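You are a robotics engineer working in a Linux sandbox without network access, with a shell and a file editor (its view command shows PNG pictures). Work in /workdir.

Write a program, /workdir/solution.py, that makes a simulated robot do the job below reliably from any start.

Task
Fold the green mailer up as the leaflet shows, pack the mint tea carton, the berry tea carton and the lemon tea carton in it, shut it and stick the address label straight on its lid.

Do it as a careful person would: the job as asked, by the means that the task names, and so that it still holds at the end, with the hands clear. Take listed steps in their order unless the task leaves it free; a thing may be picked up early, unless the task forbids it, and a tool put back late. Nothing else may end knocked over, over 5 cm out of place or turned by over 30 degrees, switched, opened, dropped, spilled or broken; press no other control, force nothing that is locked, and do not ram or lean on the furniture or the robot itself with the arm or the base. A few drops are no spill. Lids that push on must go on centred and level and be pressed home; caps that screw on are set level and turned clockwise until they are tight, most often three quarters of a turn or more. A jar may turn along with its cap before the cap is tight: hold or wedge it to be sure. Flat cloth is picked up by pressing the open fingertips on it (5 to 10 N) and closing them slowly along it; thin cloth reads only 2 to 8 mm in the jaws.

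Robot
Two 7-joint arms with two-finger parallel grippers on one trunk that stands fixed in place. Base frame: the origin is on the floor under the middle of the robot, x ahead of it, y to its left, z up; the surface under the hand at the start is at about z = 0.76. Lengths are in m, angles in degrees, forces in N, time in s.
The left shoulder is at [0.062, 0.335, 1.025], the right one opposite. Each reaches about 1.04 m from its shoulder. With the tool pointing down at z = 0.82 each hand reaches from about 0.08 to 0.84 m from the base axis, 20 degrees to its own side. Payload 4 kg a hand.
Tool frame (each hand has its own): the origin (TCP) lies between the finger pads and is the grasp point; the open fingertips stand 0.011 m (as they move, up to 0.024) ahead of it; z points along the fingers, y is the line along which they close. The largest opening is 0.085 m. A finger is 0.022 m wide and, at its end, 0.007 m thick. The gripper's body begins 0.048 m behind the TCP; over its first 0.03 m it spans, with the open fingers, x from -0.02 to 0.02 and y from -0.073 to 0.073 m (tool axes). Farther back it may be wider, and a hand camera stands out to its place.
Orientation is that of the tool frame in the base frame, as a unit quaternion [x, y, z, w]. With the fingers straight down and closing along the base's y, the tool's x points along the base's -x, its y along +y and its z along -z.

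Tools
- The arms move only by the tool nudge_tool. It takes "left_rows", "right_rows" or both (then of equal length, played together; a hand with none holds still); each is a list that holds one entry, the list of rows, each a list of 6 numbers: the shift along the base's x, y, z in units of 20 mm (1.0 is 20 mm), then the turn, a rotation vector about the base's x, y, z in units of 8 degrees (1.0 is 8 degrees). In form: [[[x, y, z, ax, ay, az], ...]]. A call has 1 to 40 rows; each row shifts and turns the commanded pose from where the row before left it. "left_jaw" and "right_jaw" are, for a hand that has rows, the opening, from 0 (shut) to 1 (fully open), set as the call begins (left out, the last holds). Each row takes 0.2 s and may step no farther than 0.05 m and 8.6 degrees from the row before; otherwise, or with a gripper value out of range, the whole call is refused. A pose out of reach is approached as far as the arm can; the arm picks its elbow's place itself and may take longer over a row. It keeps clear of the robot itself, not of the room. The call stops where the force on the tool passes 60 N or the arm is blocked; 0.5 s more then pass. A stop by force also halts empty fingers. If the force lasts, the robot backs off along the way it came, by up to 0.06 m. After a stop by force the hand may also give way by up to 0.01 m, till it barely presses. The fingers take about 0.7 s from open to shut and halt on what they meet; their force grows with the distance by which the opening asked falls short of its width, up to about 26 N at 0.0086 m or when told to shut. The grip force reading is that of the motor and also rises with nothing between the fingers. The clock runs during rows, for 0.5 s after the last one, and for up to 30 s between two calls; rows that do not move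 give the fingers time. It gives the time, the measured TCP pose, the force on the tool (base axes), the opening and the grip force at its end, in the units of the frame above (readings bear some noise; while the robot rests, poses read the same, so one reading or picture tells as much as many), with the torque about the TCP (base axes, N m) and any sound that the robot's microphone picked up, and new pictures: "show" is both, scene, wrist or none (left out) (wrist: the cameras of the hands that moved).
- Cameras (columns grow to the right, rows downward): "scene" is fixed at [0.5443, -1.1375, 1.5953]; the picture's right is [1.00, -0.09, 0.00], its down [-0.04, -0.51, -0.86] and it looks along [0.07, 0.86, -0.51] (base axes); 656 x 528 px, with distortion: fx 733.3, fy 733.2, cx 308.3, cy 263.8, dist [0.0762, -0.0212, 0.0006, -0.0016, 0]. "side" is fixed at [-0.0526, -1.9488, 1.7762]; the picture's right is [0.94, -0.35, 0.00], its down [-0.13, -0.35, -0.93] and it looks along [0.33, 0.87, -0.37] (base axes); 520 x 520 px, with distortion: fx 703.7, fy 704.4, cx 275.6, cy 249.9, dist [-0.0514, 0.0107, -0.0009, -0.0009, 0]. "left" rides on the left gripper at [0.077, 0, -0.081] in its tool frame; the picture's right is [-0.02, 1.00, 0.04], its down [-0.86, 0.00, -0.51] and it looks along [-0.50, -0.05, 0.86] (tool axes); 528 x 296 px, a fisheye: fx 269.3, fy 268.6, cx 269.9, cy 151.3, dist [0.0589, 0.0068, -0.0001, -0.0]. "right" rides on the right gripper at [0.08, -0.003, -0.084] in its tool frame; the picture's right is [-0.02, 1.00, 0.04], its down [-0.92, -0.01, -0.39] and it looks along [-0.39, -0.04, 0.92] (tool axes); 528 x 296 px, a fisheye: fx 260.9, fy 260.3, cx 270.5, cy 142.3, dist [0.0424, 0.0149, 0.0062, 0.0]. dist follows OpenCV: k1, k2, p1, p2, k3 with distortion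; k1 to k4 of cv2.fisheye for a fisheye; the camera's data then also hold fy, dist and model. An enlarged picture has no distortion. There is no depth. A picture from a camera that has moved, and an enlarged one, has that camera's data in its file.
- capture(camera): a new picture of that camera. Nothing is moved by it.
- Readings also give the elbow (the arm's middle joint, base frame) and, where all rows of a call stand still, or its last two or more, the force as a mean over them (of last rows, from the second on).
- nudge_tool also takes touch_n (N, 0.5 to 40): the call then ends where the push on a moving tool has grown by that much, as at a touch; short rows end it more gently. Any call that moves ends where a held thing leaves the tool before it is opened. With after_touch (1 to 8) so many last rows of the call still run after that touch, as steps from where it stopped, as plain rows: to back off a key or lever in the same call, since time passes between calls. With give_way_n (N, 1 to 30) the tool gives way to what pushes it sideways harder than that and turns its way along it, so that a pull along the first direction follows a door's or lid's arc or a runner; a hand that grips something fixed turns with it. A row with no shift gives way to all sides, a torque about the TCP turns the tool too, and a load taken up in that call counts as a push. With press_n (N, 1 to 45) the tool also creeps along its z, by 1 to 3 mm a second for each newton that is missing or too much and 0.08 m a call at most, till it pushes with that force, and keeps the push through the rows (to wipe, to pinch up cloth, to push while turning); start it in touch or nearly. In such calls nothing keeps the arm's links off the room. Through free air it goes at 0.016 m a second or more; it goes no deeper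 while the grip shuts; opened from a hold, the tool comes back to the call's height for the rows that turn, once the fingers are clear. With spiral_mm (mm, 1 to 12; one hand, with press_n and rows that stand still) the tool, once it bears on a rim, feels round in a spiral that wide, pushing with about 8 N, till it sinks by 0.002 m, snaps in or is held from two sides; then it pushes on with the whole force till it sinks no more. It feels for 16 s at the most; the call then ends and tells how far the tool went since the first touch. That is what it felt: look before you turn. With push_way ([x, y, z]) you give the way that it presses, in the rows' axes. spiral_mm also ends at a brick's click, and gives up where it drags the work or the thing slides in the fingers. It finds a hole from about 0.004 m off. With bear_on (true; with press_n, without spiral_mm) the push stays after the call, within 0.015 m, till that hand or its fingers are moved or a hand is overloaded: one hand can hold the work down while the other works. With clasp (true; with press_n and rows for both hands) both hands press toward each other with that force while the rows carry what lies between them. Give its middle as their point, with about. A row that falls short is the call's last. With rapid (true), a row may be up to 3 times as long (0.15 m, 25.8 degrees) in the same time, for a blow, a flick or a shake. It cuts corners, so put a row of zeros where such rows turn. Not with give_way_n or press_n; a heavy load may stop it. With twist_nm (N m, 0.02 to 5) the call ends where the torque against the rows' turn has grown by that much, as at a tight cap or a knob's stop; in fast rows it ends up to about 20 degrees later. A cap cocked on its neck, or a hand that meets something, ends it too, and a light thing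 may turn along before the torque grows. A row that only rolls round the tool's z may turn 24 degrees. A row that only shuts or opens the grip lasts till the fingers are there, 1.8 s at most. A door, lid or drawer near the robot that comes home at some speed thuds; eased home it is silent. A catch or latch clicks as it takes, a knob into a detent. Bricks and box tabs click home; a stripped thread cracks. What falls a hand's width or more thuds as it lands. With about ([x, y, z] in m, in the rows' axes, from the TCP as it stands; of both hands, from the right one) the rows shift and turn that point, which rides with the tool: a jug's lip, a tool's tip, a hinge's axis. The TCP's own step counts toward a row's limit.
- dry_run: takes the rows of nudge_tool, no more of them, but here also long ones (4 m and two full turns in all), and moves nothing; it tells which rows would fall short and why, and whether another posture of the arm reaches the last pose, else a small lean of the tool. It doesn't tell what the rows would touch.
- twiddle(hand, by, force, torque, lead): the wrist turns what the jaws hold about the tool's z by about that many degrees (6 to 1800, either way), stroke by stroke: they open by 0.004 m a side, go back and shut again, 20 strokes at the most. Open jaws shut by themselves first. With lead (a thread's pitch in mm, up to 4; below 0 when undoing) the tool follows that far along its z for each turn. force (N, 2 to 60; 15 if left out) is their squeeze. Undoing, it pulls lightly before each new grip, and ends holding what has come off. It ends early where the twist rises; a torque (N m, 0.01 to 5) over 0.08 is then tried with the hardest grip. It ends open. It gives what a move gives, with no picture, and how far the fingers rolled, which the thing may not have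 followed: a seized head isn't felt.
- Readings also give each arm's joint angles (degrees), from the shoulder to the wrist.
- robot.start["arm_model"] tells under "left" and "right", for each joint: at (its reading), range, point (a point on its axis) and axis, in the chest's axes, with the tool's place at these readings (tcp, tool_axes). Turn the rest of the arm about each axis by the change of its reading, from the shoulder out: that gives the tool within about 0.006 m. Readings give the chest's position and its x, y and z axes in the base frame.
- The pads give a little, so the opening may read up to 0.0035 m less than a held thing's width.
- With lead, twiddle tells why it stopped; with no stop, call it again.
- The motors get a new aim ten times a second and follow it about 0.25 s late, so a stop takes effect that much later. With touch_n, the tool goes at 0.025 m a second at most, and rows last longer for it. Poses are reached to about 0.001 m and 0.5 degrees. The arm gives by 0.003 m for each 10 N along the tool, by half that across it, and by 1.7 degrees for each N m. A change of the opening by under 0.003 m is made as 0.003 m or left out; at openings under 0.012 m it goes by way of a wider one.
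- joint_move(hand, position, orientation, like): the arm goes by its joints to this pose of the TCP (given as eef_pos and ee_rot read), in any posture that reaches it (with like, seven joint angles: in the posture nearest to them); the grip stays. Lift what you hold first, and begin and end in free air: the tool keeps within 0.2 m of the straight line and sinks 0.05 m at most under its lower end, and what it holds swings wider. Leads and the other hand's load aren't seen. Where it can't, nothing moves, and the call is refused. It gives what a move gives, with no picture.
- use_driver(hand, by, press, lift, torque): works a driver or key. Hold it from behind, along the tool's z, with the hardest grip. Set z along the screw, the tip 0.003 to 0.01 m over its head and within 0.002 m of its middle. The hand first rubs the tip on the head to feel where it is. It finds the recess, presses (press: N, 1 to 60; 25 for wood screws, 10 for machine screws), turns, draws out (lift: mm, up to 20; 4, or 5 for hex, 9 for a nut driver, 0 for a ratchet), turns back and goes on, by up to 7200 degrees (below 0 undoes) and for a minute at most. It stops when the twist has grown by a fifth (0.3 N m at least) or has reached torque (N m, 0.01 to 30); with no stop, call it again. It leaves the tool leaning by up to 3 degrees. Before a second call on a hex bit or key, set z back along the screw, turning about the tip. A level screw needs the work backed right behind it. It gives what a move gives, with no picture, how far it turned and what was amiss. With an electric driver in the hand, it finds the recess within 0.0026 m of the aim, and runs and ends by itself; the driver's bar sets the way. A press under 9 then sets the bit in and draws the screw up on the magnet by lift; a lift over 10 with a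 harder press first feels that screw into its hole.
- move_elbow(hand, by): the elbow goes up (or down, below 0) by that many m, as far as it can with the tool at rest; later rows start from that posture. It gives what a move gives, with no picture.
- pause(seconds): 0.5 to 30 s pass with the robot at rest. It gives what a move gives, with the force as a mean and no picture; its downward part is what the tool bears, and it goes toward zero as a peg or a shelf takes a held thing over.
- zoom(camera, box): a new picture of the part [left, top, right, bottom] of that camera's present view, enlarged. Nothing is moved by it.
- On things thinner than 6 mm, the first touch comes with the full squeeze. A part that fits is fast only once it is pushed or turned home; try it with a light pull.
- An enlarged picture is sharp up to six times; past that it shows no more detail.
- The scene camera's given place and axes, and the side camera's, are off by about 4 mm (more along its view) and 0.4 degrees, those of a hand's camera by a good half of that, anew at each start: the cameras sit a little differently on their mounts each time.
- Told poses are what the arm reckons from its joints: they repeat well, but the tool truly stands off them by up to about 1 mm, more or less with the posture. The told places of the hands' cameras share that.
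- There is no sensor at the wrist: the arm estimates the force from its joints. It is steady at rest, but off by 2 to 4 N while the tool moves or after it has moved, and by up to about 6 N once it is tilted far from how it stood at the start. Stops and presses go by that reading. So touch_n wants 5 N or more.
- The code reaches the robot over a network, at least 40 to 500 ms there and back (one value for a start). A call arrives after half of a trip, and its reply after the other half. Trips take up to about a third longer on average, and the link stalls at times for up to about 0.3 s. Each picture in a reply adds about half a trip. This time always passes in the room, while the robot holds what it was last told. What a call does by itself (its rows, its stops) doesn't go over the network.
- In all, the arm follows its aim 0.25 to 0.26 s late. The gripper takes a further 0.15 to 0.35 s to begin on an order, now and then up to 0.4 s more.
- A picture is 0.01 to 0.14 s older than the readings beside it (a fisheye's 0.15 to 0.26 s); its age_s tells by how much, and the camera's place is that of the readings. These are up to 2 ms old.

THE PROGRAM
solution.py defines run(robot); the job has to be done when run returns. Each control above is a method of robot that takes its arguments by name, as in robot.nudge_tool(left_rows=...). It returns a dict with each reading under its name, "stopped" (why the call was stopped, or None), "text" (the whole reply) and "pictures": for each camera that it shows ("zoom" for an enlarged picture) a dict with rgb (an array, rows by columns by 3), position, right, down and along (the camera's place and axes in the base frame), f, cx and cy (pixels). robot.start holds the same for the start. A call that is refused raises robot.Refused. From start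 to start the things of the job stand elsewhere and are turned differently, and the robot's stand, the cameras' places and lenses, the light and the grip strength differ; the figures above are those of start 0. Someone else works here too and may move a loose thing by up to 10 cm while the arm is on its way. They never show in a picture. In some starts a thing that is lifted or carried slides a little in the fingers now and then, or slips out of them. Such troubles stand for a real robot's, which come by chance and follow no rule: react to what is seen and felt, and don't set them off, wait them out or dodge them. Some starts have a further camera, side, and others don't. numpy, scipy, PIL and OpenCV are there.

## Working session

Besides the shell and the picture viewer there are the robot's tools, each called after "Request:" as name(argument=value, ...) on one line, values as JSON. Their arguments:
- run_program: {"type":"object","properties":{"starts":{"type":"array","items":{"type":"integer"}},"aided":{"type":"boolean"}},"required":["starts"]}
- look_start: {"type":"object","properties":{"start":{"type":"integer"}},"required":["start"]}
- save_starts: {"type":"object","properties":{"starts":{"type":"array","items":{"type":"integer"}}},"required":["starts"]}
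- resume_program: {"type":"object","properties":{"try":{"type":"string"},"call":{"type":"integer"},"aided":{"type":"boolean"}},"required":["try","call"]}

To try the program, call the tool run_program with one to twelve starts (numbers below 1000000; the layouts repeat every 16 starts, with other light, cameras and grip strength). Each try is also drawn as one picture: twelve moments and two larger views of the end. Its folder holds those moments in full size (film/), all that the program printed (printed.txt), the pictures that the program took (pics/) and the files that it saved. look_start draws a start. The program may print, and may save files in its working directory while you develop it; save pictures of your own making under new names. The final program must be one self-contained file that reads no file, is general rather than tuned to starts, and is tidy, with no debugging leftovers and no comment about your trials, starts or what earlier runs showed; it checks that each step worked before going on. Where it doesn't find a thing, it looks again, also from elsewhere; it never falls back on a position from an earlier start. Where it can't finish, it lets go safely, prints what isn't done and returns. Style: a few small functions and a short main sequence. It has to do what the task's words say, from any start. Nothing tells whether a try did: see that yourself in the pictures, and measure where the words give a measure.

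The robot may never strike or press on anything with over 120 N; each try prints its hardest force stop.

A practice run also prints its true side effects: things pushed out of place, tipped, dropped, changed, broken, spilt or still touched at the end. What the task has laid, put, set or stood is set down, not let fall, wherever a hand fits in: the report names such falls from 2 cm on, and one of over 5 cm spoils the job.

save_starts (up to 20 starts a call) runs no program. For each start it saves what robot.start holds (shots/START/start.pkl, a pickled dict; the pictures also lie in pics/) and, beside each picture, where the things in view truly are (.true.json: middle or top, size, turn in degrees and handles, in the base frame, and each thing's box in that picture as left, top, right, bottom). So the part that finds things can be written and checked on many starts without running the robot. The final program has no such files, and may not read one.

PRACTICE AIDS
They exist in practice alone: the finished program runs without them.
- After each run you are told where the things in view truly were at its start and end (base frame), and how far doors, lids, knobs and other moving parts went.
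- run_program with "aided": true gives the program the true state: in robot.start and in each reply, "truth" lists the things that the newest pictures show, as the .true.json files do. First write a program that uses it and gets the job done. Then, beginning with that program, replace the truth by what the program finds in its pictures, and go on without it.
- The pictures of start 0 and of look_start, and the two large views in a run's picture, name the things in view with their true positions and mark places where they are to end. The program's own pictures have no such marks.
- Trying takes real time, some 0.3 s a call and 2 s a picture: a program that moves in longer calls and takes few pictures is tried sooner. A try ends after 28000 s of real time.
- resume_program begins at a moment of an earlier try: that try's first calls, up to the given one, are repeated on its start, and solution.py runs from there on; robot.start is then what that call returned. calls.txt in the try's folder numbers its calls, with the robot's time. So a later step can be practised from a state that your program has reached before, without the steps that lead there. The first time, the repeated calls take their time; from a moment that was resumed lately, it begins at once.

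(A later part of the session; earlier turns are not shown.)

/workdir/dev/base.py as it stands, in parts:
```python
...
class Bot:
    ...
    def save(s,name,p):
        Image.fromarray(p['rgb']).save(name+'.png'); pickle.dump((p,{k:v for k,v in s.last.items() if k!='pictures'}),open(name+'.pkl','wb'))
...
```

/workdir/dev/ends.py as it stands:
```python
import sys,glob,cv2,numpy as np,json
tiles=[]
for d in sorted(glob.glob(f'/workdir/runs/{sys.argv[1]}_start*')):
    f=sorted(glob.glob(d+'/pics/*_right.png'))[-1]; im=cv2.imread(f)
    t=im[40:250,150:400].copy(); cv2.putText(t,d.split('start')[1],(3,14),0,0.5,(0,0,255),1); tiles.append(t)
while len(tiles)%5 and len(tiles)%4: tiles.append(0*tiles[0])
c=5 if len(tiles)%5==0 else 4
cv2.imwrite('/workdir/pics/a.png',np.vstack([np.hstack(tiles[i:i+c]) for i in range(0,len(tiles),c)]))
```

```bash
cd /workdir; md5sum solution.py sol098.py runs/098_start80003/solution.py; python3 dev/ends.py 098; for s in 80003 80005 80013 80009 80006 80008; do echo $s: $(ls runs/098_start$s/pics/*.png | xargs -n1 basename | sed 's/_left.png/l/;s/_right.png/r/' | grep -v '^000' | tr '\n' ' '); done
```

```text
95c3b7b6a5a7e99f1ec2ef9880c22f9a  solution.py
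95c3b7b6a5a7e99f1ec2ef9880c22f9a  sol098.py
95c3b7b6a5a7e99f1ec2ef9880c22f9a  runs/098_start80003/solution.py
80003: 008l 009r 016l 017r 024l 025r 035l 036r 044l 045r 074l 075r 097l 098r 125l 126r 156l 157r 187l 188r 207l 208r 227l 228r 262l 263r 288l 289r 292l 293r 296l 299l 307r 318l 322l 325l 332r 344l 347l 350l 357r 363l 366l 374r 381l 384l 387l 395l 398l 401l 404l 411r 422l 427l 428r 460l 461r 476l 477r 481r 485r 488r 491r 498l 502l 543l 544r 546l 547r
80005: 006l 007r 014l 015r 022l 023r 033l 034r 042l 043r 071l 072r 099l 100r 131l 132r 162l 163r 184l 185r 204l 205r 239l 240r 265l 266r 269l 270r 273l 277l 284r 296l 299l 302l 309r 321l 324l 327l 334r 346l 351l 352r 384l 385r 401l 402r 406r 409r 412r 416r 423l 427l 468l 469r 471l 472r
80013: 008l 009r 016l 017r 024l 025r 034l 035r 043l 044r 072l 073r 100l 101r 134l 135r 166l 167r 186l 187r 206l 207r 242l 243r 268l 269r 272l 273r 276l 279l 287r 298l 301l 304l 312r 323l 327l 330l 341l 344l 352r 363l 369l 370r 401l 402r 418l 419r 424r 428r 431r 434r 441l 445l 488l 489r 491l 492r
80009: 008l 009r 016l 017r 024l 025r 034l 035r 045l 046r 054l 055r 064l 065r 075l 076r 085l 086r 114l 115r 142l 143r 173l 174r 204l 205r 224l 225r 244l 245r 280l 281r 306l 307r 310l 311r 314l 317l 324r 336l 339l 342l 345l 353r 364l 367l 370l 378r 389l 395l 396r 427l 428r 444l 445r 449r 452r 456r 459r 466l 470l 511l 512r 514l 515r
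80006: 004l 005r 012l 013r 020l 021r 031l 032r 041l 042r 051l 052r 080l 081r 107l 108r 140l 141r 172l 173r 193l 194r 214l 215r 250l 251r 279l 280r 284l 285r 288l 291l 299r 310l 313l 317l 324r 336l 339l 342l 349r 361l 365l 366r 398l 399r 415l 416r 420r 424r 427r 430r 438l 442l 482l 483r 485l 486r
80008: 007l 008r 015l 016r 023l 024r 034l 035r 063l 064r 091l 092r 124l 125r 156l 157r 176l 177r 196l 197r 232l 233r 260l 261r 264l 265r 268l 272l 279r 291l 294l 297l 309l 312l 319r 331l 334l 337l 344r 356l 361l 362r 394l 395r 411l 412r 416r 421r 424r 427r 434l 438l 480l 481r 483l 484r
```

View /workdir/runs/098_start80003/film.png

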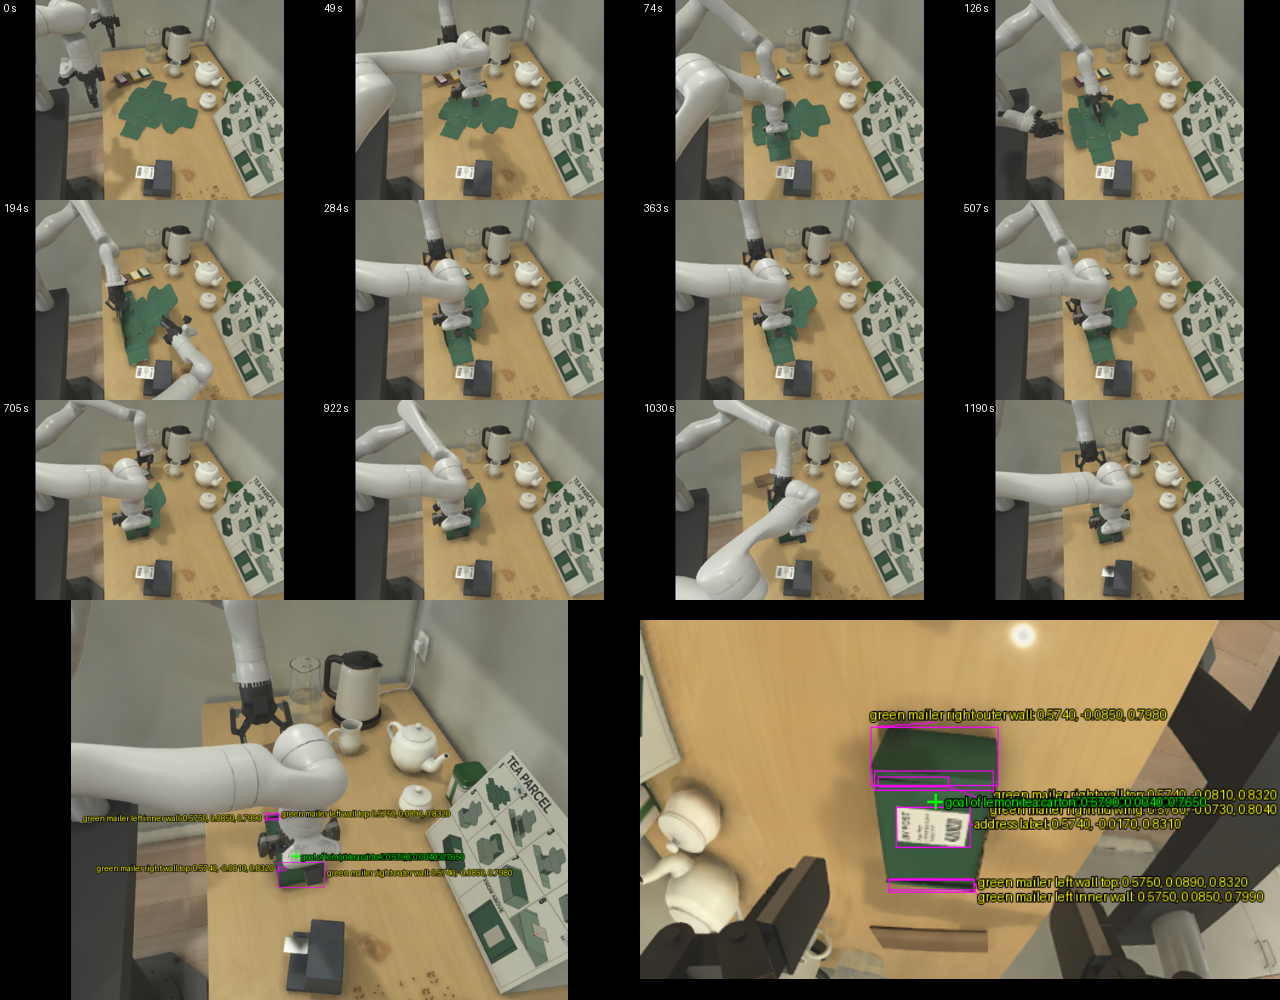

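```bash
cd /workdir && python3 - <<'E'
from PIL import Image, ImageDraw
import glob, os
rows={'80003':'350l 357r 363l 366l 374r 381l 387l 395l 398l 404l','80013':'330l 341l 344l','80008':'297l 309l 312l','80009':'339l 342l 345l'}
it=[(s,k) for s,v in rows.items() for k in v.split()]
W,H,c=330,185,4
im=Image.new('RGB',(W*c,H*((len(it)+c-1)//c)))
for i,(s,k) in enumerate(it):
    p=Image.open(f"runs/098_start{s}/pics/{k[:3]}_{'left' if k[3]=='l' else 'right'}.png").convert('RGB').resize((W,H)); ImageDraw.Draw(p).text((4,4),s+' '+k,fill=(255,0,0)); im.paste(p,(i%c*W,i//c*H))
im.save('pics/b.png')
for d in sorted(glob.glob('runs/098_*')):
    print(d[-5:], ''.join(os.path.basename(f)[4] for f in sorted(glob.glob(d+'/pics/*.png')) if not os.path.basename(f).startswith('000')))
E
```

```text
80001 lrlrlrlrlrlrlrlrlrlrlrlrlrllrlllrllllrllrlrlrrrrrlllrlr
80003 lrlrlrlrlrlrlrlrlrlrlrlrlrlrlrllrlllrlllrllrlllllllrllrlrlrrrrrlllrlr
80004 lrlrlrlrlrlrlrlrlrlrlrlrlrllrlllrlllrllrlrlrrrrrlllrlr
80005 lrlrlrlrlrlrlrlrlrlrlrlrlrlrllrlllrlllrllrlrlrrrrrlllrlr
80006 lrlrlrlrlrlrlrlrlrlrlrlrlrlrlrllrlllrlllrllrlrlrrrrrlllrlr
80007 lrlrlrlrlrlrlrlrlrlrlrlrlrllrlllrlllrllrlrlrrrrrlllrlr
80008 lrlrlrlrlrlrlrlrlrlrlrlrlrllrlllllrlllrllrlrlrrrrrlllrlr
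80009 lrlrlrlrlrlrlrlrlrlrlrlrlrlrlrlrlrlrllrllllrlllrllrlrlrrrrrlllrlr
80011 lrlrlrlrlrlrlrlrlrlrlrlrlrllrlllrlllrllrlrlrrrrrlllrlr
80013 lrlrlrlrlrlrlrlrlrlrlrlrlrlrllrlllrlllllrllrlrlrrrrrlllrlr
80014 lrlrlrlrlrlrlrlrlrlrlrlrlrllrlllrlllrllrlrlrrrrrlllrlr
80015 lrlrlrlrlrlrlrlrlrlrlrlrlrlrllrlllrlllrllrlrlrrrrrlllrlr
```

View /workdir/pics/a.png

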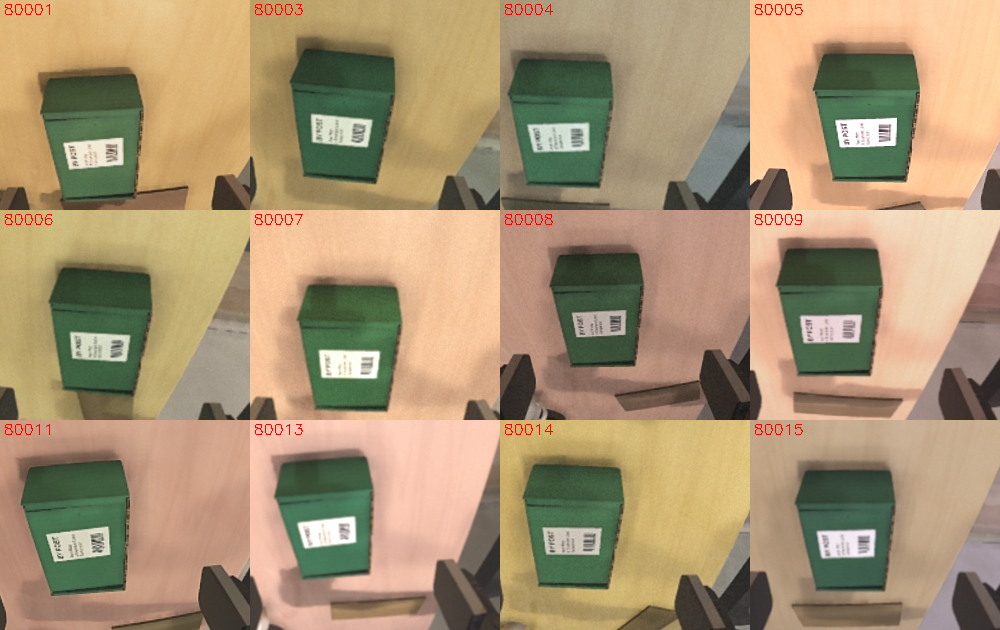

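View /workdir/pics/b.png

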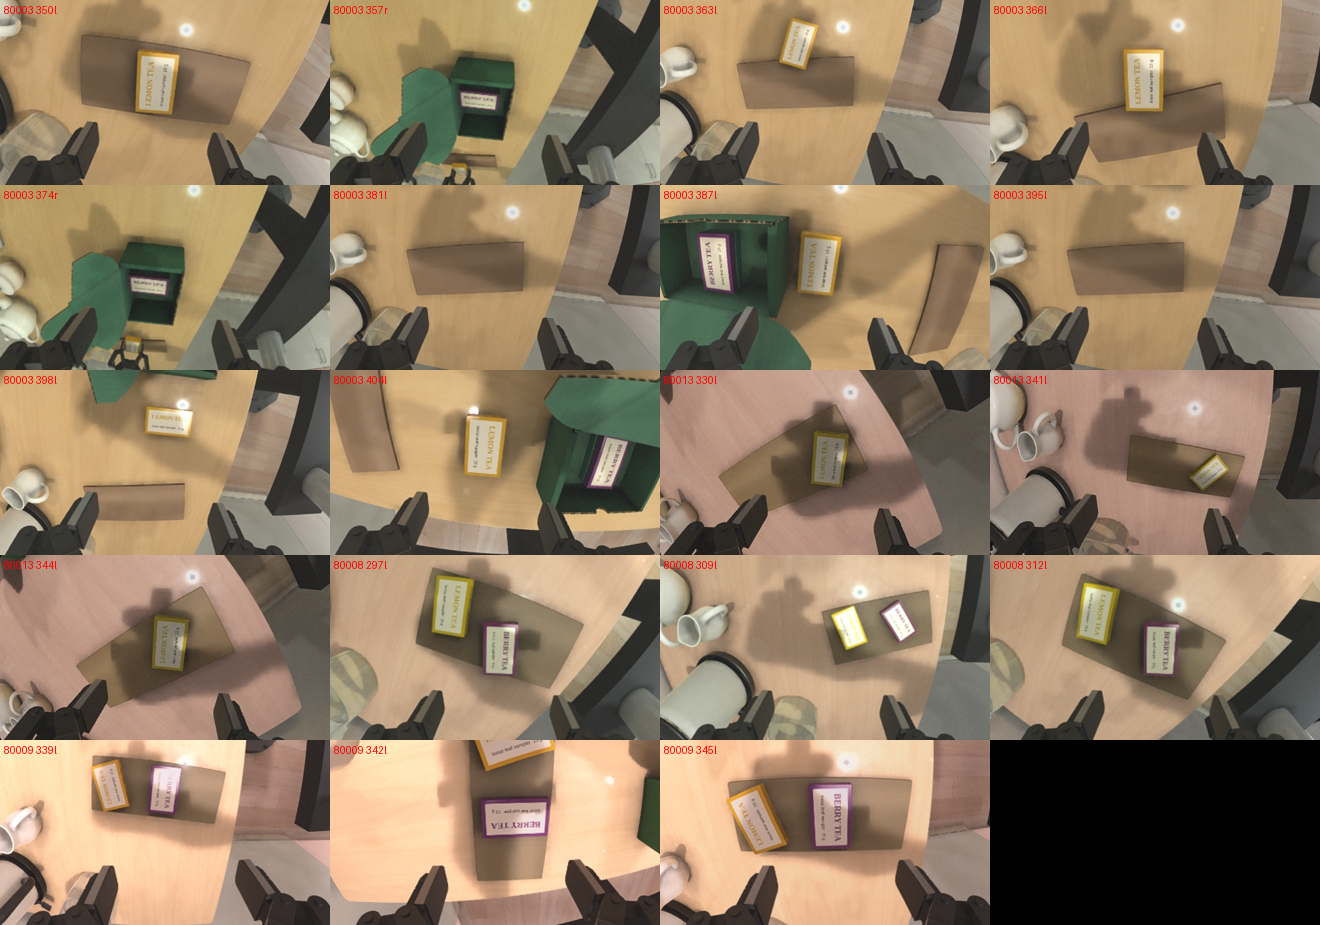

